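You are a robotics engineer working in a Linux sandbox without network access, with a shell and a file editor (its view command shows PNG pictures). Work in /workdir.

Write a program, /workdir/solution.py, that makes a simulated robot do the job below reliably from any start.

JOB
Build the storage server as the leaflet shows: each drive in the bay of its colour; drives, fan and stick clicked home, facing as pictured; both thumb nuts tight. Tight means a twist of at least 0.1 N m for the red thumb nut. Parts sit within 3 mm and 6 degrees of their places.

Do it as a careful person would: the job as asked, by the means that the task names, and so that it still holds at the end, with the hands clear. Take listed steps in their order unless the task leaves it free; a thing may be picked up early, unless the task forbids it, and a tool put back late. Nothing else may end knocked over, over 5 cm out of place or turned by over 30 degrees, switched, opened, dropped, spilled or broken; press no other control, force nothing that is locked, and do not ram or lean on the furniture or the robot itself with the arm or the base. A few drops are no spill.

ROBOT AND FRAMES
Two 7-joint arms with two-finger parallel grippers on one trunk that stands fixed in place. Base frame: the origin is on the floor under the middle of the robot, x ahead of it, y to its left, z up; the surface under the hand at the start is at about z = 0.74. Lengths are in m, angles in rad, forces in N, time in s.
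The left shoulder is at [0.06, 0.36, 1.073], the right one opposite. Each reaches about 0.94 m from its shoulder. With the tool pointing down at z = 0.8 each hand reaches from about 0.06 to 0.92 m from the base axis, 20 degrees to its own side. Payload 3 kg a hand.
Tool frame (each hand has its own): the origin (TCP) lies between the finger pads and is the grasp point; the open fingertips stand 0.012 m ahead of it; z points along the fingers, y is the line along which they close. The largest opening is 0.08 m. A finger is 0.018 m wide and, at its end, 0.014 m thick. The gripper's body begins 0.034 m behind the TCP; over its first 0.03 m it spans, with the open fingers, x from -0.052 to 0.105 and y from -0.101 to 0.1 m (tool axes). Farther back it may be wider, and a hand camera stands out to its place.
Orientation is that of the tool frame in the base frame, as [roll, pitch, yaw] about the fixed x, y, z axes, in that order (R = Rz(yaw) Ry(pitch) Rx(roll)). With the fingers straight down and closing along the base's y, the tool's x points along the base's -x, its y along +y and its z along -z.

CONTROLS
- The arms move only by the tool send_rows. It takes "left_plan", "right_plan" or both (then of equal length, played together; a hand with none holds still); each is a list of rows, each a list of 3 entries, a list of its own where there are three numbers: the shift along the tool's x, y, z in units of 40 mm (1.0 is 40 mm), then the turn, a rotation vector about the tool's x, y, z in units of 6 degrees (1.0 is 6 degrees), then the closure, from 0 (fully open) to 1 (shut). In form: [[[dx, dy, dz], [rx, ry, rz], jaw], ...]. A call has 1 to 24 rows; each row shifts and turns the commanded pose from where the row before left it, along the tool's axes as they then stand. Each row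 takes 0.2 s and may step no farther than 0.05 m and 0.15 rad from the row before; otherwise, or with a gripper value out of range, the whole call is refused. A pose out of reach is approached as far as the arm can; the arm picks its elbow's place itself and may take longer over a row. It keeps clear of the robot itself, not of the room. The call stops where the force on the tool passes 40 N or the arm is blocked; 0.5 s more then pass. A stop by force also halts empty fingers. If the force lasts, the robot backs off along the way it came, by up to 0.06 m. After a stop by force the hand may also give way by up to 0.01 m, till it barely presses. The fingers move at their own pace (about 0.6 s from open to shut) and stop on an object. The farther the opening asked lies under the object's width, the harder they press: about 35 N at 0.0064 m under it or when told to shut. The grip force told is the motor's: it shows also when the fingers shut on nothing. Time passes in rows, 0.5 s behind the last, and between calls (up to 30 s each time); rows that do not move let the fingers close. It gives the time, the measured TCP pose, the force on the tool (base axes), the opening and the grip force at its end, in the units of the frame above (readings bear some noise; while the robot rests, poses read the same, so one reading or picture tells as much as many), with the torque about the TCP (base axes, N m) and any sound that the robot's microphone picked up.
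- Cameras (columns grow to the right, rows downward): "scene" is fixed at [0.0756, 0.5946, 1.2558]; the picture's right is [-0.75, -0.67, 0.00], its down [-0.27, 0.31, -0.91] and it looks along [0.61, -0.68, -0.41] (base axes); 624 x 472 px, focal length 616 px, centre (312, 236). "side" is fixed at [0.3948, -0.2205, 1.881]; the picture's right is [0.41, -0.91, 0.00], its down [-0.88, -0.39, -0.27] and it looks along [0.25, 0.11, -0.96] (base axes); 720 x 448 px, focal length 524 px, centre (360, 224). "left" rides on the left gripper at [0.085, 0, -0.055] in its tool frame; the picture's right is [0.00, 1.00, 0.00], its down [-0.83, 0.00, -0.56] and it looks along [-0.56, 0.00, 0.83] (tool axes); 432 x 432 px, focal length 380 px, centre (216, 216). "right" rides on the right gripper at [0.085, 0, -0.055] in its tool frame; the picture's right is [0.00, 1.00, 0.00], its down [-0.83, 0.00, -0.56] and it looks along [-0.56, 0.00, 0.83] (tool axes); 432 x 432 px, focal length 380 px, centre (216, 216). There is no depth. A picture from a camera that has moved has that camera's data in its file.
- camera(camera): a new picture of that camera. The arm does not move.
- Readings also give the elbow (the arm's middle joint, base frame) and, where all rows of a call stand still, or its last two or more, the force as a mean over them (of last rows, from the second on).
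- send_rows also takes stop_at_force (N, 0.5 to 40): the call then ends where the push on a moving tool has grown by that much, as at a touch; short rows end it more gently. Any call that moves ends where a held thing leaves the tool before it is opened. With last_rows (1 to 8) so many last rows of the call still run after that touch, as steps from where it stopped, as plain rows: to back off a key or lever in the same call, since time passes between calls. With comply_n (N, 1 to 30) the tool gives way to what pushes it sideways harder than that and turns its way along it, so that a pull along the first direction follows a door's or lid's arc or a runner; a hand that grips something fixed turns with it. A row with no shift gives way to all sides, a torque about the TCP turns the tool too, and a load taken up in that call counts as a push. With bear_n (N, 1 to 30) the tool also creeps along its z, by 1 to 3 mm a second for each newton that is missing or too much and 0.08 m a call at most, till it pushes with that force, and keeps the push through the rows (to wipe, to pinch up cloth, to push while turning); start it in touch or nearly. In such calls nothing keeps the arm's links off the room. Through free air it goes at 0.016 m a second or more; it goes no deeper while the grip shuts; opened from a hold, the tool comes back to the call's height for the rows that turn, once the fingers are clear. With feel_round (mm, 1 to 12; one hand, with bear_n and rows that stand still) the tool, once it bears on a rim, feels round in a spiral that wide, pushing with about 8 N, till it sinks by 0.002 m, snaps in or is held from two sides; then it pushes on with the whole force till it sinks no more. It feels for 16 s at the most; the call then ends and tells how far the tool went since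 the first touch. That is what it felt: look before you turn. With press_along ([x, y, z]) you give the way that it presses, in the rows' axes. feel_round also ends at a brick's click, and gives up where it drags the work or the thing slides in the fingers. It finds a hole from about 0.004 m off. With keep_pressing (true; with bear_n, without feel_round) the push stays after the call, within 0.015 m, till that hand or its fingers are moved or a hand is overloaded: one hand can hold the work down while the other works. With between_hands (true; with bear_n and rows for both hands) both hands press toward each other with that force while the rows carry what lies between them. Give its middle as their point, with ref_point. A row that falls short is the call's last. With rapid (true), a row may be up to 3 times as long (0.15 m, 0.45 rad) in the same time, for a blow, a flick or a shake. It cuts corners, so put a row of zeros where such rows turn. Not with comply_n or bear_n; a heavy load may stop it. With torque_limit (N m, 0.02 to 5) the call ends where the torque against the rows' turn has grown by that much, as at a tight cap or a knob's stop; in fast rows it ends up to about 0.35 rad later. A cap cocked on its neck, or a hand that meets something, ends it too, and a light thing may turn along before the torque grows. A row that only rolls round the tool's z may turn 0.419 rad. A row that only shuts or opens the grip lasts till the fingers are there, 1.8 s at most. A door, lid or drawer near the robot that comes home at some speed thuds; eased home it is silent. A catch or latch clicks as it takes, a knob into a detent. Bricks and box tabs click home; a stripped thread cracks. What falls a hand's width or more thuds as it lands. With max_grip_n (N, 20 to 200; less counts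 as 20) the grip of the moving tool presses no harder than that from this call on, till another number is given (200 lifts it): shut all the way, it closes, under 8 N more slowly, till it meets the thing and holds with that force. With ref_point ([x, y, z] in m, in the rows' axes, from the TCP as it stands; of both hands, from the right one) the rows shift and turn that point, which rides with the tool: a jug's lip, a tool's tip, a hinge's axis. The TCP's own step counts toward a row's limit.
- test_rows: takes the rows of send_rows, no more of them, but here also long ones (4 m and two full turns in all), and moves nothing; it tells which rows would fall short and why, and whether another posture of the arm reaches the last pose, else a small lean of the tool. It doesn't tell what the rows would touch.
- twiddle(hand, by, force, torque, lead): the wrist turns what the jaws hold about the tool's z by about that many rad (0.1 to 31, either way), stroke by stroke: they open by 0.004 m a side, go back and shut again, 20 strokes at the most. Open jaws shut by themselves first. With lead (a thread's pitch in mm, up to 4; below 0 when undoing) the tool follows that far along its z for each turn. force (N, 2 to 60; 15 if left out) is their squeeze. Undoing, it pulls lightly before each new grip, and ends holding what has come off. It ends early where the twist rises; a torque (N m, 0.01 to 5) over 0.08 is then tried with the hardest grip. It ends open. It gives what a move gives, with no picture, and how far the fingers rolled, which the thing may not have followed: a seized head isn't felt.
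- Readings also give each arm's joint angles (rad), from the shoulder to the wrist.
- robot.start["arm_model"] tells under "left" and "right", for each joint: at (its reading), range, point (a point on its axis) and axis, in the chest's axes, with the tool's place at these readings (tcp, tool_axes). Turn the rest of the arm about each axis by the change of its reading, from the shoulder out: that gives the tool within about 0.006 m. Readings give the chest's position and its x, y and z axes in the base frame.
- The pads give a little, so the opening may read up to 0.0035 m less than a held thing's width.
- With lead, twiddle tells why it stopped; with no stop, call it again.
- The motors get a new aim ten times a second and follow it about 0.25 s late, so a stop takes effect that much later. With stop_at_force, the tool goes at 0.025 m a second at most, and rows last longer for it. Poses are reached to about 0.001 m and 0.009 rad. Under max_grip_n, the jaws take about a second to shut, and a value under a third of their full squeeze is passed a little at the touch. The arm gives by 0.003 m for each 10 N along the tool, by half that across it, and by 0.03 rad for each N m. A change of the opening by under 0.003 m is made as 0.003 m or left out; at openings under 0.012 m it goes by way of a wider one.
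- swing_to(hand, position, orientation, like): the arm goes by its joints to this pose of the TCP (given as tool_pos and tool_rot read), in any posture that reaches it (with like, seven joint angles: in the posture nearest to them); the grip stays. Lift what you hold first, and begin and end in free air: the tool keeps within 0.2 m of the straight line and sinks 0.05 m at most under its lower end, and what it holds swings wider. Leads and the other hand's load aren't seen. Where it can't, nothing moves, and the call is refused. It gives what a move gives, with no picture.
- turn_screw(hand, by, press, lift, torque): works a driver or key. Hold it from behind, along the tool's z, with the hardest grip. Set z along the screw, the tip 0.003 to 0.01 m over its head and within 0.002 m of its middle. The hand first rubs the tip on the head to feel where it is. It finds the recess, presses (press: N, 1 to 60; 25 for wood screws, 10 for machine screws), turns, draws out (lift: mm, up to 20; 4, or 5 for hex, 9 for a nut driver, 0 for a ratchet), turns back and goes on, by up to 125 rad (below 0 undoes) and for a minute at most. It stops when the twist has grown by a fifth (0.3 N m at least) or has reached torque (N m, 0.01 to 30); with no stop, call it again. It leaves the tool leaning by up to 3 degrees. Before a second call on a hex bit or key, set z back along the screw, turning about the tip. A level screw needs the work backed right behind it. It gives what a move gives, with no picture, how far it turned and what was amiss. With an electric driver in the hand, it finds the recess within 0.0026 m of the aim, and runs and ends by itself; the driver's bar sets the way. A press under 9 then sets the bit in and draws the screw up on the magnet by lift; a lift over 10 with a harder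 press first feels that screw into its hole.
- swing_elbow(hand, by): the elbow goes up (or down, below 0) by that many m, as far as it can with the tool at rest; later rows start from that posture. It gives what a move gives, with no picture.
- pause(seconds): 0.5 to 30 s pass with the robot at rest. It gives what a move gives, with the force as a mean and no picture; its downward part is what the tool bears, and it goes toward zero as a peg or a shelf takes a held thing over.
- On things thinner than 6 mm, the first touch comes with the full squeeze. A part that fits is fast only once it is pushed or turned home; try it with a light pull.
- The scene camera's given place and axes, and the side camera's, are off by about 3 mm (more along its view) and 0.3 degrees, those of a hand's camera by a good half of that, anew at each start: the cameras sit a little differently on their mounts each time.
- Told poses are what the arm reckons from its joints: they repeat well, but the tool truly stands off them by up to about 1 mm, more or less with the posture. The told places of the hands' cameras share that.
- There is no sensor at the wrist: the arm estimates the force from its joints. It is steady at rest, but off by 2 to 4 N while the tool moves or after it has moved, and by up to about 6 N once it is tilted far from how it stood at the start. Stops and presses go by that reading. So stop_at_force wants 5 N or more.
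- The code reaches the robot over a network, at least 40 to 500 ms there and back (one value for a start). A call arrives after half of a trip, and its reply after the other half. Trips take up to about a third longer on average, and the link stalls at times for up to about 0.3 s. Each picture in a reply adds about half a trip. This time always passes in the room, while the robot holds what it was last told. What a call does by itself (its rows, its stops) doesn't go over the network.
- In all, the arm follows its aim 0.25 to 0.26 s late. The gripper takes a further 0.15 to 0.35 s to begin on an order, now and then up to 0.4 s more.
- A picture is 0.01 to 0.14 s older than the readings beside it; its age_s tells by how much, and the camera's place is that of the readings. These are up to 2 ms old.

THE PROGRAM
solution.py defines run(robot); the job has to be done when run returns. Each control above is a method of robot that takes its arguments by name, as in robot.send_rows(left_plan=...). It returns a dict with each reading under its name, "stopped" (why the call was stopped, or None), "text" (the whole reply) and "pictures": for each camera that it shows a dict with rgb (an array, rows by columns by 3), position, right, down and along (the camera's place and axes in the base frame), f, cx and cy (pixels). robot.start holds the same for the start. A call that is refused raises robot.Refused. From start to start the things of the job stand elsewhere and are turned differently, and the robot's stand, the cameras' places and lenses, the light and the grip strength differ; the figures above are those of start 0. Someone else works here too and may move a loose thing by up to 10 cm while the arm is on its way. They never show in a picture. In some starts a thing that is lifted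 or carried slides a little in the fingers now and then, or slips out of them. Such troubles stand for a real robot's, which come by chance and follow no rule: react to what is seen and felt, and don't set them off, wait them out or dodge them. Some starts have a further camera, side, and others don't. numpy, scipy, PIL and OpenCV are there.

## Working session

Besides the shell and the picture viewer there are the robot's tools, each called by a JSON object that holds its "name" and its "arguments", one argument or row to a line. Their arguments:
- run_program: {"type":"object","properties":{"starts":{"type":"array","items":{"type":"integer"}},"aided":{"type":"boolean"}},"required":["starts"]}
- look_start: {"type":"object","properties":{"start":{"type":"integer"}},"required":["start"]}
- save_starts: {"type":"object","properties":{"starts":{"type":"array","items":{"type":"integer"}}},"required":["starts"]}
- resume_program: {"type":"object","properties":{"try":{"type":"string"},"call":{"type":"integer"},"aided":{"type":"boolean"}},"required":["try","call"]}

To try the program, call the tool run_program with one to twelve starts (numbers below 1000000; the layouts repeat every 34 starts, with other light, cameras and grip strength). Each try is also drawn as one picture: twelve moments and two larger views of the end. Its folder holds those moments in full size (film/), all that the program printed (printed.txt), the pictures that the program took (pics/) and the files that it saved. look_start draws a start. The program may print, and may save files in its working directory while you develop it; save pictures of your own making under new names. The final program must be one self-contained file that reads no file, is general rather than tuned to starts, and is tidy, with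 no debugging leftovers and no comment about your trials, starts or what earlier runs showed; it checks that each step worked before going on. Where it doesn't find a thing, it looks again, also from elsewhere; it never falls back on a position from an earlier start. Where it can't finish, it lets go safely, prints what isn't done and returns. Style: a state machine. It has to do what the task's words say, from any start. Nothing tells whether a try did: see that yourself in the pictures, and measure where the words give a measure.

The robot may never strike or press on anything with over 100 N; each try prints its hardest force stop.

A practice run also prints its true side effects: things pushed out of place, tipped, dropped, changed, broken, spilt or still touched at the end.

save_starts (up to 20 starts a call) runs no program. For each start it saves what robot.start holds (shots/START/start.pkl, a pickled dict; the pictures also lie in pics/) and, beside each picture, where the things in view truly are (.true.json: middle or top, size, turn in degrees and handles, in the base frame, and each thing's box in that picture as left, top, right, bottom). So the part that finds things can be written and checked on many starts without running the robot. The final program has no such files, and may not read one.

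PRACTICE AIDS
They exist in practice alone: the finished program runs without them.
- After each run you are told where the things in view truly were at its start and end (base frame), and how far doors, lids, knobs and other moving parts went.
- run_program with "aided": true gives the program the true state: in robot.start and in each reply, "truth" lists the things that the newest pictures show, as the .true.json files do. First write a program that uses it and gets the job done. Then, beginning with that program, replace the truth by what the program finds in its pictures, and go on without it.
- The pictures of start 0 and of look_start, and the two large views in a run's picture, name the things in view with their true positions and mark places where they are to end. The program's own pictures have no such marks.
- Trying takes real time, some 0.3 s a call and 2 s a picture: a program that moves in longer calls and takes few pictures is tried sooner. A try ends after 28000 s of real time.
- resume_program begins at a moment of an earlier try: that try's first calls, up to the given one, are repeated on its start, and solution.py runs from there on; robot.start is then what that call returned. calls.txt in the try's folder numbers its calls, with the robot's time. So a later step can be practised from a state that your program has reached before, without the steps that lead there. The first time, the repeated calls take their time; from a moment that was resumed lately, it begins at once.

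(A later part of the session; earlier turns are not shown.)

View /workdir/tmp/a.png

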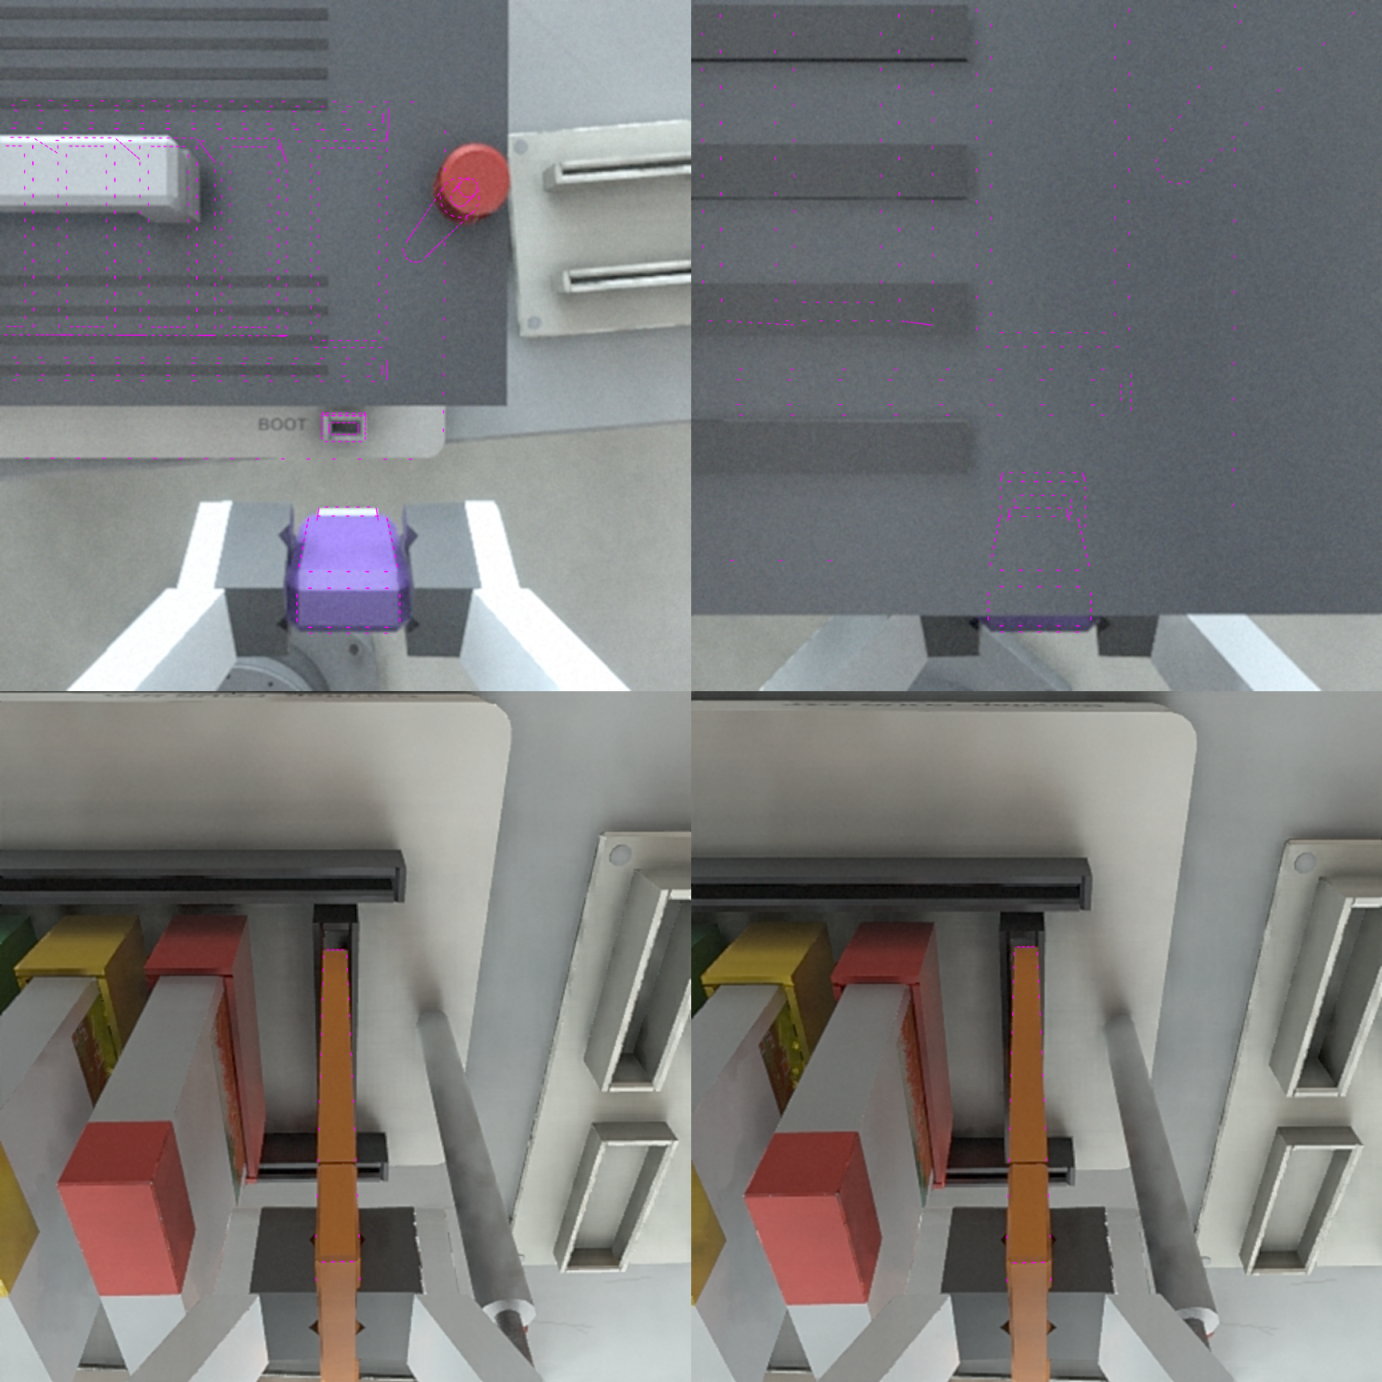

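```bash
cd /workdir && wc -l src/* && cat src/a_geom.py src/b_arm.py
```

```text
  130 src/a_geom.py
  188 src/b_arm.py
  359 src/c_see.py
  156 src/d_shapes.py
  248 src/e_world.py
  244 src/f_plan.py
  406 src/g_job.py
   91 src/z_dev.py
 1822 total
import contextlib
import enum
import itertools
from collections import namedtuple

import cv2
import numpy as np
from scipy.spatial.transform import Rotation

MM = 0.001
DEG = np.pi / 180
UP = np.array([0.0, 0.0, 1.0])
BENCH_Z = 0.74
SIDES = ("left", "right")


# ---------------------------------------------------------------- geometry

def frame(position=(0, 0, 0), rotation=None):
    pose = np.eye(4)
    pose[:3, 3] = position
    if rotation is not None:
        pose[:3, :3] = rotation
    return pose


def shift(x=0.0, y=0.0, z=0.0):
    return frame((x, y, z))


def turn(x=0.0, y=0.0, z=0.0):
    """The pose turned by this rotation vector."""
    return frame(rotation=cv2.Rodrigues(np.array([x, y, z], float))[0])


def inverse(pose):
    return frame(-pose[:3, :3].T @ pose[:3, 3], pose[:3, :3].T)


def place(pose, points):
    return np.asarray(points) @ pose[:3, :3].T + pose[:3, 3]


def unit(vectors):
    return vectors / (np.linalg.norm(vectors, axis=-1, keepdims=True) + 1e-12)


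def rotation_vector(pose):
    return Rotation.from_matrix(pose[:3, :3]).as_rotvec()


def twist(step):
    return shift(*step[:3]) @ turn(*step[3:])


def untwist(pose):
    return np.r_[pose[:3, 3], rotation_vector(pose)]


def apart(a, b):
    """Distance and angle between two poses."""
    step = untwist(inverse(a) @ b)
    return np.linalg.norm(step[:3]), np.linalg.norm(step[3:])


def heading(pose):
    return np.arctan2(pose[1, 0], pose[0, 0])


def wrapped(angle):
    return (angle + np.pi) % (2 * np.pi) - np.pi


class Boxes:
    """Oriented boxes: centres, axes (as columns) and half sizes."""

    def __init__(self, centre=(), axes=(), half=()):
        self.centre = np.reshape(centre, (-1, 3))
        self.axes = np.reshape(axes, (-1, 3, 3))
        self.half = np.reshape(half, (-1, 3))

    @classmethod
    def spanning(cls, spans):
        """Boxes from their x, y and z spans in mm."""
        spans = np.reshape(spans, (-1, 3, 2)) * MM
        return cls(spans.mean(2), [np.eye(3)] * len(spans), np.ptp(spans, axis=2) / 2)

    @classmethod
    def joined(cls, groups):
        groups = [cls(), *groups]
        return cls(*(np.concatenate([getattr(g, key) for g in groups]) for key in ("centre", "axes", "half")))

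    def at(self, pose):
        return Boxes(place(pose, self.centre), pose[:3, :3] @ self.axes, self.half)

    def grown(self, by):
        return Boxes(self.centre, self.axes, np.maximum(self.half + by, 0.1 * MM))

    def corners(self):
        signs = np.array(list(itertools.product((-1, 1), repeat=3)))
        return self.centre[:, None] + np.einsum("bij,bkj->bki", self.axes, signs * self.half[:, None])

    def distance(self, points):
        """Distance from each point to the nearest box."""
        local = np.einsum("bji,pbj->pbi", self.axes, np.asarray(points)[:, None] - self.centre)
        return np.linalg.norm(np.maximum(np.abs(local) - self.half, 0), axis=2).min(1, initial=1.0)

    def hit(self, eye, rays):
        """After how many of its own lengths each ray from the eye meets a box."""
        start = np.float32(np.einsum("bji,bj->ib", self.axes, eye - self.centre))[..., None]
        slope = 1 / (np.float32(self.axes.transpose(2, 0, 1)) @ np.float32(rays.T) + 1e-12)
        middle, half = -start * slope, np.float32(self.half.T)[..., None] * np.abs(slope)
        enter, leave = (middle - half).max(0), (middle + half).min(0)
        return np.where((enter < leave) & (leave > 0), enter, np.inf).min(0, initial=np.inf)

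    def gap(self, other):
        """A lower bound of the distance to other boxes, by separating axes; below 0 they overlap."""
        offset = other.centre[None] - self.centre[:, None]
        radii = np.linalg.norm(self.half, axis=1)[:, None] + np.linalg.norm(other.half, axis=1)
        i, j = np.nonzero(np.linalg.norm(offset, axis=2) - radii < 0.05)
        if not len(i):
            return 0.05
        a, b = self.axes[i].transpose(0, 2, 1), other.axes[j].transpose(0, 2, 1)
        crossed = np.cross(a[:, :, None], b[:, None]).reshape(-1, 9, 3)
        ways = unit(np.concatenate([a, b, crossed, offset[i, j, None]], axis=1))
        reach = (np.abs(ways @ self.axes[i]) @ self.half[i, :, None]
                 + np.abs(ways @ other.axes[j]) @ other.half[j, :, None])
        gaps = (np.abs(ways @ offset[i, j, :, None]) - reach)[..., 0]
        gaps[np.linalg.norm(ways, axis=2) < 0.5] = -1
        return min(0.05, gaps.max(1).min())


# ---------------------------------------------------------------- the arms

class Trouble(Exception):
    """A step did not work out."""


DOWN = turn(y=np.pi)
CAMERA = shift(0.085, 0, -0.055) @ frame(rotation=np.transpose([[0, 1, 0], [-0.8267, 0, -0.5627], [-0.5627, 0, 0.8267]]))
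FULL_OPENING = 0.08
FINGERTIP = 0.012


def finger_boxes(opening):
    inner = opening / 2 / MM
    steps = ((9.3, 14.5, -6, 12), (9.5, 17.3, -9, -6), (10, 19.7, -13, -9), (10, 22.6, -18, -13), (10.5, 26.5, -34, -18))
    return Boxes.spanning([[(-half, half), (sign * inner, sign * (inner + thick)), (back, front)]
                           for sign in (-1, 1) for half, thick, back, front in steps])


PALM = Boxes.spanning([[(-22, 22), (-103, 103), (-50, -34)], [(-31, 31), (-103, 103), (-110, -50)],
                       [(-52, -30), (-16, 16), (-83, -45)], [(78, 108), (-16, 16), (-85, -48)],
                       [(30, 90), (-16, 16), (-100, -68)], [(-44, 44), (-44, 44), (-290, -110)]])


def rod(start, end, radius):
    along = unit(end - start)
    across = unit(np.cross(along, UP + 1e-3))
    axes = np.transpose([along, across, np.cross(along, across)])
    return Boxes((start + end) / 2, axes, [np.linalg.norm(end - start) / 2 + radius, radius, radius])


class Chain:
    """Kinematics of one arm, for many poses at once."""

    def __init__(self, model, chest, side):
        self.rest = np.array(model["at"])
        self.low, self.high = np.transpose(model["range"]) + [[0.08], [-0.08]]
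        self.low[3] = 0.75
        self.points = place(chest, model["point"])
        self.axes = unit(np.array(model["axis"])) @ chest[:3, :3].T
        self.tool = chest @ frame(model["tcp"], Rotation.from_matrix(np.transpose(model["tool_axes"])).as_matrix())
        self.sign = 1 if side == "right" else -1

    def forward(self, joints):
        """Tool poses, joint points and joint axes."""
        moved = np.tile(np.eye(4), (len(joints), 1, 1))
        points, axes = [], []
        for point, axis, angle in zip(self.points, self.axes, (joints - self.rest).T):
            points.append(moved[:, :3, :3] @ point + moved[:, :3, 3])
            axes.append(moved[:, :3, :3] @ axis)
            step = np.tile(np.eye(4), (len(joints), 1, 1))
            step[:, :3, :3] = Rotation.from_rotvec(angle[:, None] * axis).as_matrix()
            step[:, :3, 3] = point - step[:, :3, :3] @ point
            moved = moved @ step
        return moved @ self.tool, np.stack(points, 1), np.stack(axes, 1)

    def bearing(self, pose):
        wrist = place(pose, [0, 0, -0.207]) - self.points[0]
        return np.arctan2(wrist[1], wrist[0])

    def split(self, pose):
        """Position, lean from straight down, and spin counted within the last joint's range."""
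        axis = np.cross(-UP, pose[:3, 2])
        lean = unit(axis) * np.arctan2(np.linalg.norm(axis), -pose[2, 2])
        middle = self.bearing(pose) + self.sign * np.pi / 4
        spin = middle + wrapped(heading(turn(*-lean) @ pose @ DOWN) - middle)
        return np.r_[pose[:3, 3], lean[:2], spin]

    def between(self, start, goal, step):
        """Poses from start to goal, turning the way round that the wrist can."""
        a, b = self.split(start), self.split(goal)
        angle = np.linalg.norm(b[3:5] - a[3:5]) + abs(b[5] - a[5])
        count = int(max(np.linalg.norm(b[:3] - a[:3]) / step, angle / min(3.5 * step, 0.14))) + 1
        return [shift(*c[:3]) @ turn(*c[3:5]) @ turn(z=c[5]) @ DOWN for c in np.linspace(a, b, count + 1)[1:]]

    def solve(self, poses):
        """Joint angles with the elbow up, and a strain that is infinite for poses out of reach."""
        goals = np.array(poses)
        bearing = np.array([self.bearing(pose) for pose in poses])
        spin = np.array([self.split(pose)[5] for pose in poses])
        joints = np.tile([0, 0.4, 0, 1.6, 0, 1.0, 0], (len(goals), 1))
        joints[:, 0], joints[:, 6] = self.sign * bearing, self.sign * (bearing - spin)
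        for gain in [0.3] * 14 + [0.0] * 6:
            joints = np.clip(joints, self.low, self.high)
            tools, points, axes = self.forward(joints)
            error = np.c_[goals[:, :3, 3] - tools[:, :3, 3],
                          0.2 * Rotation.from_matrix(goals[:, :3, :3] @ tools[:, :3, :3].transpose(0, 2, 1)).as_rotvec()]
            slope = np.concatenate([np.cross(axes, tools[:, None, :3, 3] - points), 0.2 * axes], axis=2)
            pull = -gain * joints * [0, 0, 1, 0, 0.3, 0, 0]
            rest = error - np.einsum("njk,nj->nk", slope, pull)
            solved = np.linalg.solve(slope.transpose(0, 2, 1) @ slope + 2e-4 * np.eye(6), rest[..., None])
            joints = joints + np.clip(pull + (slope @ solved)[..., 0], -0.4, 0.4)
        room = np.minimum(joints - self.low, self.high - joints)
        strain = np.exp(-np.maximum(room, 0) / 0.25).sum(1)
        return joints, np.where(np.linalg.norm(error, axis=1) < 1.5 * MM, strain, np.inf)

    def links(self, joints):
        """Boxes round the upper arm, forearm and wrist, for each set of joint angles."""
        tools, points, _ = self.forward(joints)
        return [Boxes.joined([rod(p[1], p[3], 0.065), rod(p[3], p[4], 0.055), rod(p[4], place(tool, [0, 0, -0.207]), 0.045)])
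                for tool, p in zip(tools, points)]


class Link:
    """The robot and its newest readings."""

    def __init__(self, robot):
        self.robot = robot
        self.readings = dict(robot.start)
        self.clicked = False

    def call(self, control, **arguments):
        try:
            reply = getattr(self.robot, control)(**arguments)
        except self.robot.Refused as refusal:
            raise Trouble(f"{control} was refused: {refusal}") from refusal
        self.readings.update(reply)
        self.clicked |= "snap" in reply["text"]
        return reply


class Arm:
    """One arm: its readings, its room in space and its plain moves."""

    def __init__(self, link, side):
        self.link, self.side = link, side
        start = link.readings
        chest = frame(start["chest position"], np.transpose(start["chest axes"]))
        self.chain = Chain(start["arm_model"][side], chest, side)
        self.opening = min(self.gap, FULL_OPENING)
        self.camera_offset = None
        self.exact = None
        self.width = 0.0

    def reading(self, name):
        return np.array(self.link.readings[f"{self.side}_{name}"], float)

    @property
    def pose(self):
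        """The tool's pose: as the newest picture tells it, which is the finer measure, until the arm moves."""
        if self.exact is not None:
            return self.exact
        return frame(self.reading("tool_pos"), Rotation.from_euler("xyz", self.reading("tool_rot")).as_matrix())

    @property
    def gap(self):
        return float(self.reading("finger_gap"))

    @property
    def empty(self):
        """Whether the jaws have shut farther than the thing that they held would let them."""
        return self.gap < max(self.width - 4 * MM, 0.4 * self.width)

    def hand(self, opening=None):
        """Boxes round the hand, in the tool frame."""
        return Boxes.joined([PALM, finger_boxes(self.gap if opening is None else opening)])

    def body(self):
        return Boxes.joined([self.hand().at(self.pose), *self.chain.links(self.reading("joint angles")[None])])

    def send(self, steps, **options):
        """Sends steps given in the tool frame, and returns the reply."""
        closure = float(np.clip(1 - self.opening / FULL_OPENING, 0, 1))
        rows = [[(step[:3] / 0.04).tolist(), (step[3:] / (6 * DEG)).tolist(), closure] for step in map(untwist, steps)]
        self.exact = None
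        return self.link.call("send_rows", **{f"{self.side}_plan": rows}, **options)

    def follow(self, poses, **options):
        """Runs through the poses, and returns why it was stopped, if it was."""
        steps = [inverse(a) @ b for a, b in zip([self.pose, *poses], poses)]
        for first in range(0, len(steps), 24):
            stopped = self.send(steps[first:first + 24], **options)["stopped"]
            if stopped:
                return stopped
            if apart(self.pose, poses[:first + 24][-1])[0] > 0.02:
                return "out of reach"
        return None

    def creep(self, corners, force):
        """Goes slowly from corner to corner, and stops where the push grows by this force."""
        corners = [self.pose, *corners]
        return self.follow([pose for a, b in zip(corners, corners[1:]) for pose in self.chain.between(a, b, 2 * MM) + [b]], stop_at_force=force)

    def set_opening(self, opening, **options):
        self.opening = opening
        return self.send([np.eye(4)] * 2, **options)
```

```bash
cd /workdir && cat src/c_see.py src/d_shapes.py
```

```text
# ---------------------------------------------------------------- seeing

HUES = {"red": (0, 11), "orange": (24, 11), "yellow": (48, 13), "green": (138, 35), "blue": (214, 22), "purple": (264, 22)}
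COLOURS = (*HUES, "dark", "grey", "light", "beige", "any")
RANDOM = np.random.default_rng(0)


def soft(value):
    return 0.5 + 0.5 * np.tanh(value)


def sample(image, pixels):
    """The image's values at these pixel places, of any leading shape."""
    flat = np.float32(pixels).reshape(-1, 2)
    grid = np.resize(flat, (len(flat) // 1024 + 1, 1024, 2))
    values = cv2.remap(image, grid, None, cv2.INTER_LINEAR, borderMode=cv2.BORDER_REPLICATE)
    return values.reshape(-1, *image.shape[2:])[:len(flat)].reshape(*pixels.shape[:-1], *image.shape[2:])


def camera_pose(picture):
    axes = np.transpose([picture["right"], picture["down"], picture["along"]])
    return frame(picture["position"], Rotation.from_matrix(axes).as_matrix())


class View:
    """A picture with its camera, its colour maps, its gradients and what blocks its sight."""

    def __init__(self, picture, camera, blockers):
        self.camera, self.focal = camera, picture["f"]
        self.centre = np.array([picture["cx"], picture["cy"]]) - 0.5
        self.blockers = blockers
        rgb = cv2.GaussianBlur(np.float32(picture["rgb"]), (0, 0), 0.7) + 4
        self.size = np.array(rgb.shape[1::-1])
        plain = rgb[(np.ptp(rgb, axis=2) < 0.3 * rgb.max(2)) & (rgb.max(2) >= np.percentile(rgb.max(2), 35))]
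        if len(plain):
            rgb /= np.median(plain / plain.mean(1, keepdims=True), axis=0) * np.median(plain)
        self.colours = self.colour_maps(rgb)
        self.root = np.sqrt(rgb)
        self.slopes = [cv2.Scharr(self.root, -1, *order, scale=1 / 32) for order in ((1, 0), (0, 1))]

    @property
    def eye(self):
        return self.camera[:3, 3]

    @staticmethod
    def colour_maps(rgb):
        hue, saturation, value = cv2.split(cv2.cvtColor(rgb, cv2.COLOR_RGB2HSV))
        vivid = soft((saturation - 0.33) / 0.07) * soft((value - 0.22) / 0.06)
        maps = [vivid * soft((width - np.abs((hue - middle + 180) % 360 - 180)) / 4) for middle, width in HUES.values()]
        dark, grey = soft((0.6 - value) / 0.12), soft((0.76 - value) / 0.06)
        red, green, blue = cv2.split(cv2.GaussianBlur(rgb, (0, 0), 1.0))
        warm, light = soft(((red + green) / (2 * blue) - 1.045) / 0.035), (1 - vivid) * (1 - dark)
        return np.dstack([*maps, (1 - vivid) * dark, (1 - vivid) * grey, light, light * warm, np.ones_like(dark)])

    def project(self, points):
        local = (points - self.eye) @ self.camera[:3, :3]
        depth = np.maximum(local[..., 2], 1e-3)
        return self.centre + self.focal * local[..., :2] / depth[..., None], depth

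    def rays(self, pixels):
        return np.c_[(pixels - self.centre) / self.focal, np.ones(len(pixels))] @ self.camera[:3, :3].T

    def frames(self, pixels, margin=3):
        return ((pixels > margin) & (pixels < self.size - 1 - margin)).all(-1)

    def colour_at(self, pixels, colours):
        column, row = np.moveaxis(np.clip(np.rint(pixels), 0, self.size - 1).astype(int), -1, 0)
        return self.colours[row, column, colours]

    def open_depth(self, others):
        """How far the sight is free, for every fourth pixel."""
        columns, rows = np.meshgrid(*(np.arange(0, size + 4, 4) for size in self.size))
        rays = self.rays(np.c_[columns.ravel(), rows.ravel()])
        return Boxes.joined([self.blockers, others.grown(3 * MM)]).hit(self.eye, rays).reshape(rows.shape)

    def reaches(self, pixels, depth, free):
        """Which places lie in the picture, within its free depth."""
        column, row = np.moveaxis(np.rint(np.clip(pixels, 0, self.size) / 4).astype(int), -1, 0)
        return self.frames(pixels) & (free[row, column] > depth - 2 * MM)

    def shows(self, points, normals, blockers):
        """Which surface points lie in the picture, face the camera and are not hidden."""
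        shown = self.frames(self.project(points)[0]) & ((unit(self.eye - points) * normals).sum(1) > 0.06)
        shown[shown] = Boxes.joined([self.blockers, blockers]).hit(self.eye, points[shown] - self.eye) > 1
        return shown


class Shape:
    """A thing's model in its own frame, built from parts given in mm."""

    def __init__(self, colour="any", lean=0.15 * DEG):
        self.colour, self.lean = colour, lean
        self.solid, self.opaque = Boxes(), Boxes()
        self.edges, self.spots = np.zeros((0, 11)), np.zeros((0, 7))

    def middle(self, pose):
        """A level frame in the middle of the thing."""
        corners = self.solid.corners().reshape(-1, 3)
        return frame(place(pose, (corners.min(0) + corners.max(0)) / 2))

    def doubt(self, distance):
        """The spread for a thing at rest whose place is known to about this distance."""
        size = np.linalg.norm(self.solid.corners()[..., :2], axis=2).max()
        return [distance, distance, min(0.02 * size, 1.2 * MM) + self.lean * size, self.lean, self.lean, min(distance / size, 0.2)]

    def upper_spots(self, pose):
        """A choice of the coloured spots that do not face down in this pose, in the base frame."""
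        spots = np.c_[place(pose, self.spots[:, :3]), self.spots[:, 3:6] @ pose[:3, :3].T, self.spots[:, 6]]
        spots = spots[(spots[:, 5] > -0.1) & (self.opaque.distance(self.spots[:, :3]) > 0)]
        kinds = [spots[spots[:, 6] == kind] for kind in np.unique(spots[:, 6])]
        return np.concatenate([kind[np.argsort(np.arange(len(kind)) * 0.618 % 1 - 0.6 * kind[:, 5])[:30]]
                               for kind in kinds if len(kinds) == 1 or COLOURS[int(kind[0, 6])] != "any"])

    def add_edges(self, points, tangents, normal, colour, girth=0.0):
        """Edge points whose colour lies to the left of the tangent, seen from outside."""
        ways = [np.broadcast_to(way, points.shape) for way in (tangents, normal)]
        rest = np.tile([COLOURS.index(colour), girth * MM], (len(points), 1))
        self.edges = np.r_[self.edges, np.hstack([points * MM, *ways, rest])]

    def add_spots(self, points, normal, colour):
        self.spots = np.r_[self.spots, np.c_[points * MM, np.tile([*normal, COLOURS.index(colour)], (len(points), 1))]]

    def line(self, start, end, normal, colour, girth=0.0, trim=0.5):
        way = np.subtract(end, start, dtype=float)
        length = np.linalg.norm(way)
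        if length > 2 * trim + 2:
            count = int(1.3 * np.sqrt(length)) + 1
            along = trim + (np.arange(count) + 0.5) / count * (length - 2 * trim)
            self.add_edges(start + along[:, None] * way / length, way / length, normal, colour, girth)

    def quad(self, corners, normal, colour, trim=0.5):
        corners = np.array(corners, float)
        if np.cross(corners[1] - corners[0], corners[3] - corners[0]) @ normal < 0:
            corners = corners[::-1]
        for start, end in zip(corners, np.roll(corners, -1, 0)):
            self.line(start, end, normal, colour, trim=trim)
        a, b = corners[1] - corners[0], corners[3] - corners[0]
        counts = [int(np.sqrt(np.linalg.norm(side)) / 1.8) + 1 for side in (a, b)]
        self.add_spots(np.array([corners[0] + (i + 0.5) / counts[0] * a + (j + 0.5) / counts[1] * b
                                 for i, j in np.ndindex(*counts)]), normal, colour)

    def face(self, spans, axis, sign, colour, trim=0.5):
        """The face of the box with these spans that looks along an axis."""
        u, v = (axis + 1) % 3, (axis + 2) % 3
        corners = np.full((4, 3), float(spans[axis][int(sign > 0)]))
        corners[:, u], corners[:, v] = np.take(spans[u], [0, 1, 1, 0]), np.take(spans[v], [0, 0, 1, 1])
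        self.quad(corners, sign * np.eye(3)[axis], colour, trim)

    def block(self, spans, inset=0.0):
        """Room that the thing takes; less the inset, it also hides what lies behind."""
        self.solid = Boxes.joined([self.solid, Boxes.spanning(spans)])
        if inset is not None:
            self.opaque = Boxes.joined([self.opaque, Boxes.spanning(spans).grown(-(0.1 + np.array(inset)) * MM)])

    def box(self, x, y, z, colour, trim=0.5, bevel=0.0, clear=False):
        self.block((x, y, z), None if clear else bevel * 0.7)
        outer = np.array([x, y, z], float)
        inner = outer + [bevel, -bevel]
        for axis, sign in itertools.product(range(3), (-1, 1)):
            self.face(np.where(np.arange(3)[:, None] == axis, outer, inner), axis, sign, colour, trim)
        for axis, signs in itertools.product(range(3) if bevel else (), itertools.product((-1, 1), repeat=2)):
            a, b = (sign * np.eye(3)[(axis + k) % 3] for k, sign in zip((1, 2), signs))
            middle, half = inner.mean(1), np.ptp(inner, axis=1) / 2
            ends = [middle + (a + b + sign * np.eye(3)[axis]) * half for sign in (-1, 1)]
            self.quad([ends[0] + bevel * a, ends[1] + bevel * a, ends[1] + bevel * b, ends[0] + bevel * b], unit(a + b), colour)

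    def pocket(self, x, y, half, z, wall, colour, mouth):
        """A walled slot round the place x, y."""
        self.box((x - half[0], x + half[0]), (y - half[1], y + half[1]), z, colour)
        self.face([(x - half[0] + wall, x + half[0] - wall), (y - half[1] + wall, y + half[1] - wall), z], 2, 1, mouth)

    def disc(self, centre, radius, colour, axis=2, sign=1, rim=False):
        normal, u = sign * np.eye(3)[axis], np.eye(3)[(axis + 1) % 3]
        angles = np.linspace(0, 2 * np.pi, 4 * int(1.6 * np.sqrt(radius)) + 4, endpoint=False)[:, None]
        outward = np.cos(angles) * u + np.sin(angles) * np.cross(normal, u)
        self.add_edges(centre + radius * outward, np.cross(normal, outward), normal, colour)
        self.add_spots(centre + 0.55 * radius * outward[::2], normal, colour)
        if rim:
            self.add_edges(centre + radius * outward, np.cross(outward, normal), outward, colour)

    def cylinder(self, x, y, z, radius, colour):
        self.block(((x - radius, x + radius), (y - radius, y + radius), z), (0.32 * radius, 0.32 * radius, 0))
        for sign in (-1, 1):
            self.disc((x, y, z[sign > 0]), radius, colour, sign=sign, rim=sign < 0)
            self.line((x, y, z[sign > 0]), (x, y, z[sign < 0]), (0, 0, 0), colour, girth=radius)


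def edge_evidence(shape, pose, view, others, about, spread):
    """For each edge point in sight: how it moves across itself with the pose, and the picture's edges near it."""
    edges = shape.edges
    points, tangents, normals = place(pose, edges[:, :3]), edges[:, 3:6] @ pose[:3, :3].T, edges[:, 6:9] @ pose[:3, :3].T
    to_eye = unit(view.eye - points)
    normals = np.where(edges[:, 10:] > 0, to_eye, normals)
    points = points + edges[:, 10:] * unit(np.cross(tangents, to_eye))
    shown = view.shows(points, normals, Boxes.joined([others, shape.opaque.at(pose)]))
    shown &= np.linalg.norm(np.cross(tangents, to_eye), axis=1) > 0.15
    points, tangents, colours = points[shown], tangents[shown], edges[shown, 9].astype(int)
    pixels, depth = view.project(points)
    along = unit(view.project(points + MM * tangents)[0] - pixels)
    outward = np.c_[-along[:, 1], along[:, 0]]
    gradient = np.c_[view.focal * outward, -(outward * (pixels - view.centre)).sum(1)] / depth[:, None]
    gradient = gradient @ view.camera[:3, :3].T @ about[:3, :3]
    moves = np.c_[gradient, np.cross(place(inverse(about), points), gradient)] * spread
    reach = int(np.clip(2.5 * np.linalg.norm(moves, axis=1).max(initial=0), 5, 60))
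    offsets = np.arange(-reach, reach + 0.1, 0.5)
    line = pixels[:, None] + offsets[:, None] * outward[:, None]
    du, dv = (sum(sample(slope, line + side * along[:, None]) for side in (-1.5, 0, 1.5)) / 3 for slope in view.slopes)
    across = np.linalg.norm(du * outward[:, None, :1] + dv * outward[:, None, 1:], axis=2)
    aslant = np.linalg.norm(du * along[:, None, :1] + dv * along[:, None, 1:], axis=2)
    before, here, after = across[:, :-2], across[:, 1:-1], across[:, 2:]
    clear = np.maximum(here - 1.5 * aslant[:, 1:-1], 0) ** 2
    inside = view.colour_at(line[:, 1:-1] - 1.8 * outward[:, None], colours[:, None])
    weights = clear / (clear + 0.02 ** 2) * (0.2 + 0.8 * inside) * (here > before) * (here >= after) * view.frames(line[:, 1:-1], 1)
    places = offsets[1:-1] + 0.25 * np.clip((after - before) / (2 * here - before - after + 1e-9), -1, 1)
    best = np.argsort(-weights * np.exp(-(offsets[1:-1] / reach) ** 2), axis=1)[:, :6]
    return moves, np.take_along_axis(places, best, 1), np.take_along_axis(weights, best, 1)


def anneal(score, width, rounds, count):
    """The best of ever narrower random trials of six unit-spread numbers."""
    elite = np.zeros((1, 6))
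    for _ in range(rounds):
        trials = np.r_[elite, elite[RANDOM.integers(len(elite), size=count)] + width * RANDOM.normal(size=(count, 6))]
        elite = trials[np.argsort(-score(trials, width))[:count // 16]]
        width *= 0.62
    return elite[0]


def fit(shape, pose, views, others, about, spread):
    """Lays the model's edges on those in the pictures. The pose may err by spread in the frame about.

    Returns the pose and the share of the edges that were found."""
    spread, total = np.array(spread), np.zeros(6)
    result, share = pose, 0.0
    for width, rounds in ((1.0, 7), (0.25, 4), (0.05, 0)):
        evidence = [edge_evidence(shape, result, view, others, about, spread) for view in views]
        moves, places, weights = (np.float32(np.concatenate(part)) for part in zip(*evidence))
        if len(moves) < 8:
            return pose, 0.0
        lever = np.linalg.norm(moves, axis=1)
        firmness = 0.004 * len(moves)

        def score(trials, width):
            misses = (np.float32(trials) @ moves.T)[:, None] - places.T
            blur = np.maximum(0.4 * width * lever, 0.9)
            return (weights.T / (1 + (misses / blur) ** 2)).max(1).sum(1) - firmness * ((total + trials) ** 2).sum(1)

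        step = anneal(score, width, rounds, 400)
        for _ in range(8):
            misses = places - (moves @ step)[:, None]
            pull = weights * np.exp(-misses ** 2 / 1.6)
            pull *= pull / (pull.sum(1, keepdims=True) + 1e-9)
            step += np.linalg.solve((moves.T * pull.sum(1)) @ moves + firmness * np.eye(6),
                                    moves.T @ (pull * misses).sum(1) - firmness * (total + step))
        share = float((weights * np.exp(-misses ** 2 / 3)).max(1).mean())
        total += step
        result = about @ twist(total * spread) @ inverse(about) @ pose
    return result, share


def colour_match(spots, turns, places, views, depths, expected=False):
    """How well the pictures bear out a thing's colours, for many poses given by their turns and places.

    Unless the thing is expected there, a colour that is out of sight counts against it."""
    points = spots[:, :3] @ turns.transpose(0, 2, 1) + places[:, None]
    normals = spots[:, 3:6] @ turns.transpose(0, 2, 1)
    colours = spots[:, 6].astype(int)
    agree, seen = np.zeros((2, *points.shape[:2]))
    for view, free in zip(views, depths):
        pixels, depth = view.project(points)
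        weight = np.clip(3 * (unit(view.eye - points) * normals).sum(2), 0, 1) * view.reaches(pixels, depth, free)
        agree += weight * view.colour_at(pixels, colours)
        seen += weight
    kinds = colours[:, None] == np.unique(colours)
    in_sight = np.minimum(seen, 1) @ kinds / kinds.sum(0)
    borne, trust = (agree @ kinds) / (seen @ kinds + 1e-6), in_sight / (in_sight + 0.15) + 1e-6
    if expected:
        return np.exp(np.average(np.log(0.05 + borne), 1, trust)) * trust.max(1)
    return np.exp(np.log(0.05 + borne * trust).mean(1))


def colour_guesses(shape, rest, views, others, depths):
    """Poses, lying in the way rest, that put the thing's colours where the pictures show them."""
    spots = shape.upper_spots(rest)
    colour = COLOURS.index(shape.colour)
    anchors = spots[spots[:, 6] == colour]
    anchors = anchors[anchors[:, 5] >= anchors[:, 5].max() - 0.5]

    def match(trials):
        turns = Rotation.from_rotvec(trials[:, 2:] * UP).as_matrix()
        taken = others.distance(np.c_[trials[:, :2], np.full(len(trials), BENCH_Z + 2 * MM)]) == 0
        return colour_match(spots, turns, np.c_[trials[:, :2], np.zeros(len(trials))], views, depths) * (1 - 0.2 * taken)

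    seeds = [np.array([[0.7, 0, 0]])]
    for view, free in zip(views, depths):
        pixels = np.argwhere(view.colours[..., colour] > 0.7)[:, ::-1]
        if len(pixels):
            pixels = pixels[RANDOM.integers(len(pixels), size=4000)]
            rays, anchor = view.rays(pixels), anchors[RANDOM.integers(len(anchors), size=len(pixels))]
            depth = (anchor[:, 2] - view.eye[2]) / rays[:, 2]
            yaw = RANDOM.uniform(-np.pi, np.pi, len(pixels))
            offset = (anchor[:, 0] + 1j * anchor[:, 1]) * np.exp(1j * yaw)
            trials = np.c_[view.eye[:2] + depth[:, None] * rays[:, :2] - np.c_[offset.real, offset.imag], yaw]
            seeds.append(trials[(depth > 0) & view.reaches(pixels, depth, free)][:1200])
    seeds = np.concatenate(seeds)
    seeds = seeds[np.argsort(-match(seeds))]
    size = np.linalg.norm(spots[:, :2], axis=1).max()
    scale = np.array([0.12 * size + 2 * MM] * 2 + [0.5])
    guesses = []
    while len(seeds) and len(guesses) < 4:
        seed = seeds[0]
        best = seed + scale * anneal(lambda trials, _: match(seed + scale * trials[:, :3]), 1.0, 7, 200)[:3]
        guesses.append(shift(*best[:2]) @ turn(z=best[2]) @ rest)
        seeds = seeds[np.linalg.norm(seeds[:, :2] - seed[:2], axis=1) > 0.6 * size + 5 * MM]
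    return guesses


def outline_guesses(shape, yaws, views, depths):
    """Poses that put the thing's lowest edges on straight lines of the bench top as seen from above."""
    cell = 2.5 * MM
    grid = np.stack(np.meshgrid(np.arange(0.35, 1.2, cell), np.arange(-0.85, 0.7, cell), [BENCH_Z + 2 * MM], indexing="ij"), -1)[:, :, 0]
    lines, seen = 0j, 1e-3
    for view, free in zip(views, depths):
        pixels, depth = view.project(grid)
        above = sample(view.root, pixels)
        slope = cv2.Scharr(above, -1, 0, 1, scale=1 / 32) + 1j * cv2.Scharr(above, -1, 1, 0, scale=1 / 32)
        shown = view.reaches(pixels, depth, free)
        lines, seen = lines + shown * (slope ** 2).sum(2) / ((np.abs(slope) ** 2).sum(2) + 0.01 ** 2), seen + shown
    lines = lines / seen
    edges = shape.edges[(np.abs(shape.edges[:, 2]) < 5 * MM) & (np.abs(shape.edges[:, 5]) < 0.1)]
    points, tangents = edges[:, 0] + 1j * edges[:, 1], edges[:, 3] + 1j * edges[:, 4]
    reach = int(np.abs(points).max() / cell) + 1
    scores = []
    for yaw in yaws:
        cells = np.rint(points * np.exp(1j * yaw) / cell) + reach * (1 + 1j)
        pattern = np.zeros((2 * reach + 1,) * 2, complex)
        np.add.at(pattern, (cells.real.astype(int), cells.imag.astype(int)), -(tangents * np.exp(1j * yaw)) ** 2)
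        scores.append(sum(cv2.filter2D(np.float32(part(lines)), -1, np.float32(part(pattern)), borderType=cv2.BORDER_CONSTANT)
                          for part in (np.real, np.imag)))
    best, which = np.max(scores, 0), np.argmax(scores, 0)
    peaks = np.argwhere(best == cv2.dilate(best, np.ones((15, 15))))
    peaks = sorted(map(tuple, peaks), key=lambda peak: -best[peak])[:5]
    return [shift(*grid[peak][:2], BENCH_Z) @ turn(z=yaws[which[peak]]) for peak in peaks]


def best_fit(shape, guesses, views, others, depths, expected):
    """Fits the likeliest guesses. Returns the best pose and its mark from 0 to 1."""
    def likeness(pose):
        return colour_match(shape.upper_spots(pose), np.eye(3)[None], np.zeros((1, 3)), views, depths, expected)[0]

    ranked = sorted(((likeness(pose), pose) for pose in guesses), key=lambda guess: -guess[0])
    results = [(None, 0.0)]
    for value, pose in ranked[:5]:
        if value > 0.8 * ranked[0][0]:
            pose, share = fit(shape, pose, views, others, shape.middle(pose), shape.doubt(5 * MM))
            results.append((pose, float(np.sqrt(likeness(pose) * share))))
    return max(results, key=lambda result: result[1])


# ---------------------------------------------------------------- the things

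def finger_shape(opening):
    """The edges of both fingers that the hand's own camera sees."""
    lines = [((9, 1.5, 9.2), (9, 14, 9.2)), ((9, 9.3, -6.1), (9, 9.3, 9.2)), ((9, 14.35, -6.1), (9, 14.35, 9.2)),
             ((9, 0, -6.1), (9, 9, -6.1)), ((9, 8.2, -6.1), (-8.4, 8.2, -6.1)), ((-8.4, 0, -6.1), (-8.4, 8, -6.1)),
             ((9, -0.1, -6.1), (9, -0.1, 0.5)), ((9, -0.1, -6.1), (2.5, -0.1, -6.1)),
             ((-8.4, -0.1, -6.1), (-2.5, -0.1, -6.1)), ((9, 16.2, -7), (10, 22.6, -18))]
    shape = Shape()
    for ends, sign in itertools.product(lines, (-1, 1)):
        shape.line(*(np.add(ends, [0, opening / 2 / MM, 0]) * [1, sign, 1]), (0.7, 0, -0.7), "any")
    return shape


DECK = 28
BAYS = {"blue": 48, "green": 16, "yellow": -16, "red": -48}
GROOVE_Y, FAN_X, FILTER_X, POST_X, PORT = 53, 87, -85, 117, (85, -79)
POST_TOP, STUD_TOP, LID_THICKNESS = 132.5, 144, 3
CHASSIS_BASE = Boxes.spanning([(-129, 129), (-93, 65), (0, DECK)])


def chassis_shape():
    shape = Shape("green")
    shape.box((-130, 130), (-94.2, 65.9), (0, DECK), "light", trim=9)
    for colour, x in BAYS.items():
        shape.pocket(x, 0, (11.1, 38.6), (DECK, 62), 3.3, colour, colour)
    for sign in (-1, 1):
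        shape.pocket(0, sign * GROOVE_Y, (103.4, 4.8), (DECK, 44), 2.2, "dark", "dark")
        shape.cylinder(sign * POST_X, 0, (DECK, POST_TOP), 5.4, "light")
        shape.cylinder(sign * POST_X, 0, (POST_TOP, STUD_TOP), 2.4, "light")
    shape.pocket(FAN_X, 0, (15.9, 43.5), (DECK, 44), 3, "dark", "any")
    shape.pocket(FILTER_X, 0, (6.3, 43.5), (DECK, 46), 2.6, "dark", "dark")
    shape.pocket(*PORT, (9.4, 5.65), (DECK, 37), 3.1, "any", "any")
    return shape


def drive_shape(colour):
    shape = Shape(colour, 0.7 * DEG)
    shape.box((-7.5, 7.5), (-35, 35), (0, 100), "light")
    shape.box((-7.7, 7.7), (-35.2, -5.3), (86, 100.2), colour)
    return shape


def fan_shape():
    shape = Shape("dark", 3 * DEG)
    shape.box((-12.5, 12.5), (-40, 40), (0, 80), "dark")
    shape.spots = shape.spots[shape.spots[:, 3] < 0.5]
    shape.add_spots(np.array([(12.5, y * a, 40 + z * b) for y, z in ((38, 29), (29, 38), (31, 31))
                              for a, b in itertools.product((-1, 1), repeat=2)]), (1, 0, 0), "dark")
    shape.disc((12.8, 0, 40), 13.9, "light", axis=0)
    shape.disc((-12.8, 0, 40), 13.9, "dark", axis=0, sign=-1)
    for x, y, z in itertools.product((-1, 1), repeat=3):
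        shape.disc((12.8 * x, 35.6 * y, 40 + 35.6 * z), 3, "any", axis=0, sign=x)
    return shape


def blade_match(pose, views, others):
    """How well the fan's seven blades stand as they should in this pose. They alone tell which edge is its top."""
    radius, angle = (grid.ravel() for grid in np.meshgrid(np.arange(18, 36) * MM, np.arange(84) * 2 * np.pi / 84))
    points = place(pose, np.c_[np.full(len(angle), 6 * MM), radius * np.cos(angle), 0.04 + radius * np.sin(angle)])
    facing = [view for view in views if unit(view.eye - points[0]) @ pose[:3, 0] > 0.7 and view.shows(points[::5], pose[:3, 0], others).all()]
    return sum(np.mean(np.log(sample(view.root, view.project(points)[0]).mean(1)) * np.cos(7 * angle - 40 * DEG)) for view in facing)


def filter_shape():
    shape = Shape("orange", 1 * DEG)
    shape.box((-3, 3), (-40, 40), (0, 96), "orange")
    shape.spots = shape.spots[np.abs(shape.spots[:, 3]) < 0.5]
    for sign in (-1, 1):
        shape.face([(-3, 3), (-33.7, 33.7), (7, 79)], 0, sign, "dark")
        shape.add_spots(np.array([(3 * sign, y, 88) for y in (-30, -10, 10, 30)]), (sign, 0, 0), "orange")
    return shape


def panel_shape():
    shape = Shape(lean=1.2 * DEG)
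    shape.box((-100, 100), (-1.5, 1.5), (0, 102), "any", clear=True)
    return shape


def lid_shape():
    shape = Shape("grey")
    shape.box((-129, 129), (-58, 58), (0, LID_THICKNESS), "grey")
    shape.box((-45, 45), (-8, 8), (16, 28), "light", bevel=1.7)
    for sign in (-1, 1):
        shape.box(sorted((33 * sign, 45 * sign)), (-8, 8), (LID_THICKNESS, 16), "light")
        shape.disc((POST_X * sign, 0, LID_THICKNESS), 2.8, "any")
        for y in (24, 32, 40, 48):
            shape.face([(-80, 80), (sign * y - 1.5, sign * y + 1.5), (0, LID_THICKNESS + 0.1)], 2, 1, "any")
    return shape


def nut_shape():
    shape = Shape("red")
    shape.cylinder(0, 0, (0, 13.2), 8.58, "red")
    shape.disc((0, 0, 15), 7.15, "red")
    return shape


def stick_shape():
    shape = Shape("purple", 1.5 * DEG)
    shape.box((-9, 9), (-4.5, 4.5), (12, 42), "purple", bevel=1.7)
    shape.box((-6, 6), (-2.25, 2.25), (0, 12), "any")
    return shape


PANEL_SLOTS = (-24.4, 24.4)


def rack_shape():
    shape = Shape()
    shape.box((-100, 95), (-50, 171), (0, 4), "light")
    for x in (-70.5, -23.5, 23.5, 70.5):
        shape.pocket(x, 0, (11.1, 38.6), (4, 24), 2.8, "any", "any")
    shape.pocket(-10.5, 115, (6.5, 43.5), (4, 22), 2.8, "any", "any")
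    shape.pocket(54.5, 115, (15.9, 43.5), (4, 16), 2.8, "any", "any")
    shape.pocket(-70.5, 100, (9.4, 5.65), (4, 12), 2.8, "any", "any")
    return shape


def panel_rack_shape():
    shape = Shape()
    shape.box((-120.3, 120.3), (-50, 50), (0, 3), "light")
    for y in PANEL_SLOTS:
        shape.pocket(0, y, (103.8, 4.9), (3, 20), 3.2, "any", "any")
    return shape


def leaflet_shape():
    """The leaning face, with its bottom edge along x, and the room behind it."""
    shape = Shape()
    depth, height = 170, 265
    normal = unit(np.array([0, -height, depth]))
    shape.quad([(-210, 0, 3), (210, 0, 3), (210, depth, height), (-210, depth, height)], normal, "beige")
    shape.add_spots(np.linspace((-200, 8, 17), (200, 8, 17), 20), UP, "beige")
    lean = turn(x=-np.arctan2(depth, height))
    shape.solid = shape.opaque = Boxes.spanning([(-210, 210), (0.5, 120), (-60, np.hypot(depth, height))]).at(lean)
    return shape


BENCH_HALF_WIDTH, BENCH_DEPTH = 520, 600


def bench_shape():
    """The top, with its near edge along x."""
    shape = Shape()
    shape.face([(-BENCH_HALF_WIDTH, BENCH_HALF_WIDTH), (0, BENCH_DEPTH), (0, 0)], 2, 1, "light")
    shape.edges = shape.edges[shape.edges[:, 1] < 0.4]
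    shape.solid = Boxes.spanning([(-BENCH_HALF_WIDTH, BENCH_HALF_WIDTH), (0, BENCH_DEPTH), (-60, 0)])
    return shape


BEYOND_BENCH = Boxes.spanning([[(-1500, 1500), (-900, 3), (-1, 1)], [(BENCH_HALF_WIDTH - 3, 1500), (-900, 900), (-1, 1)],
                               [(-1500, 3 - BENCH_HALF_WIDTH), (-900, 900), (-1, 1)]])
```

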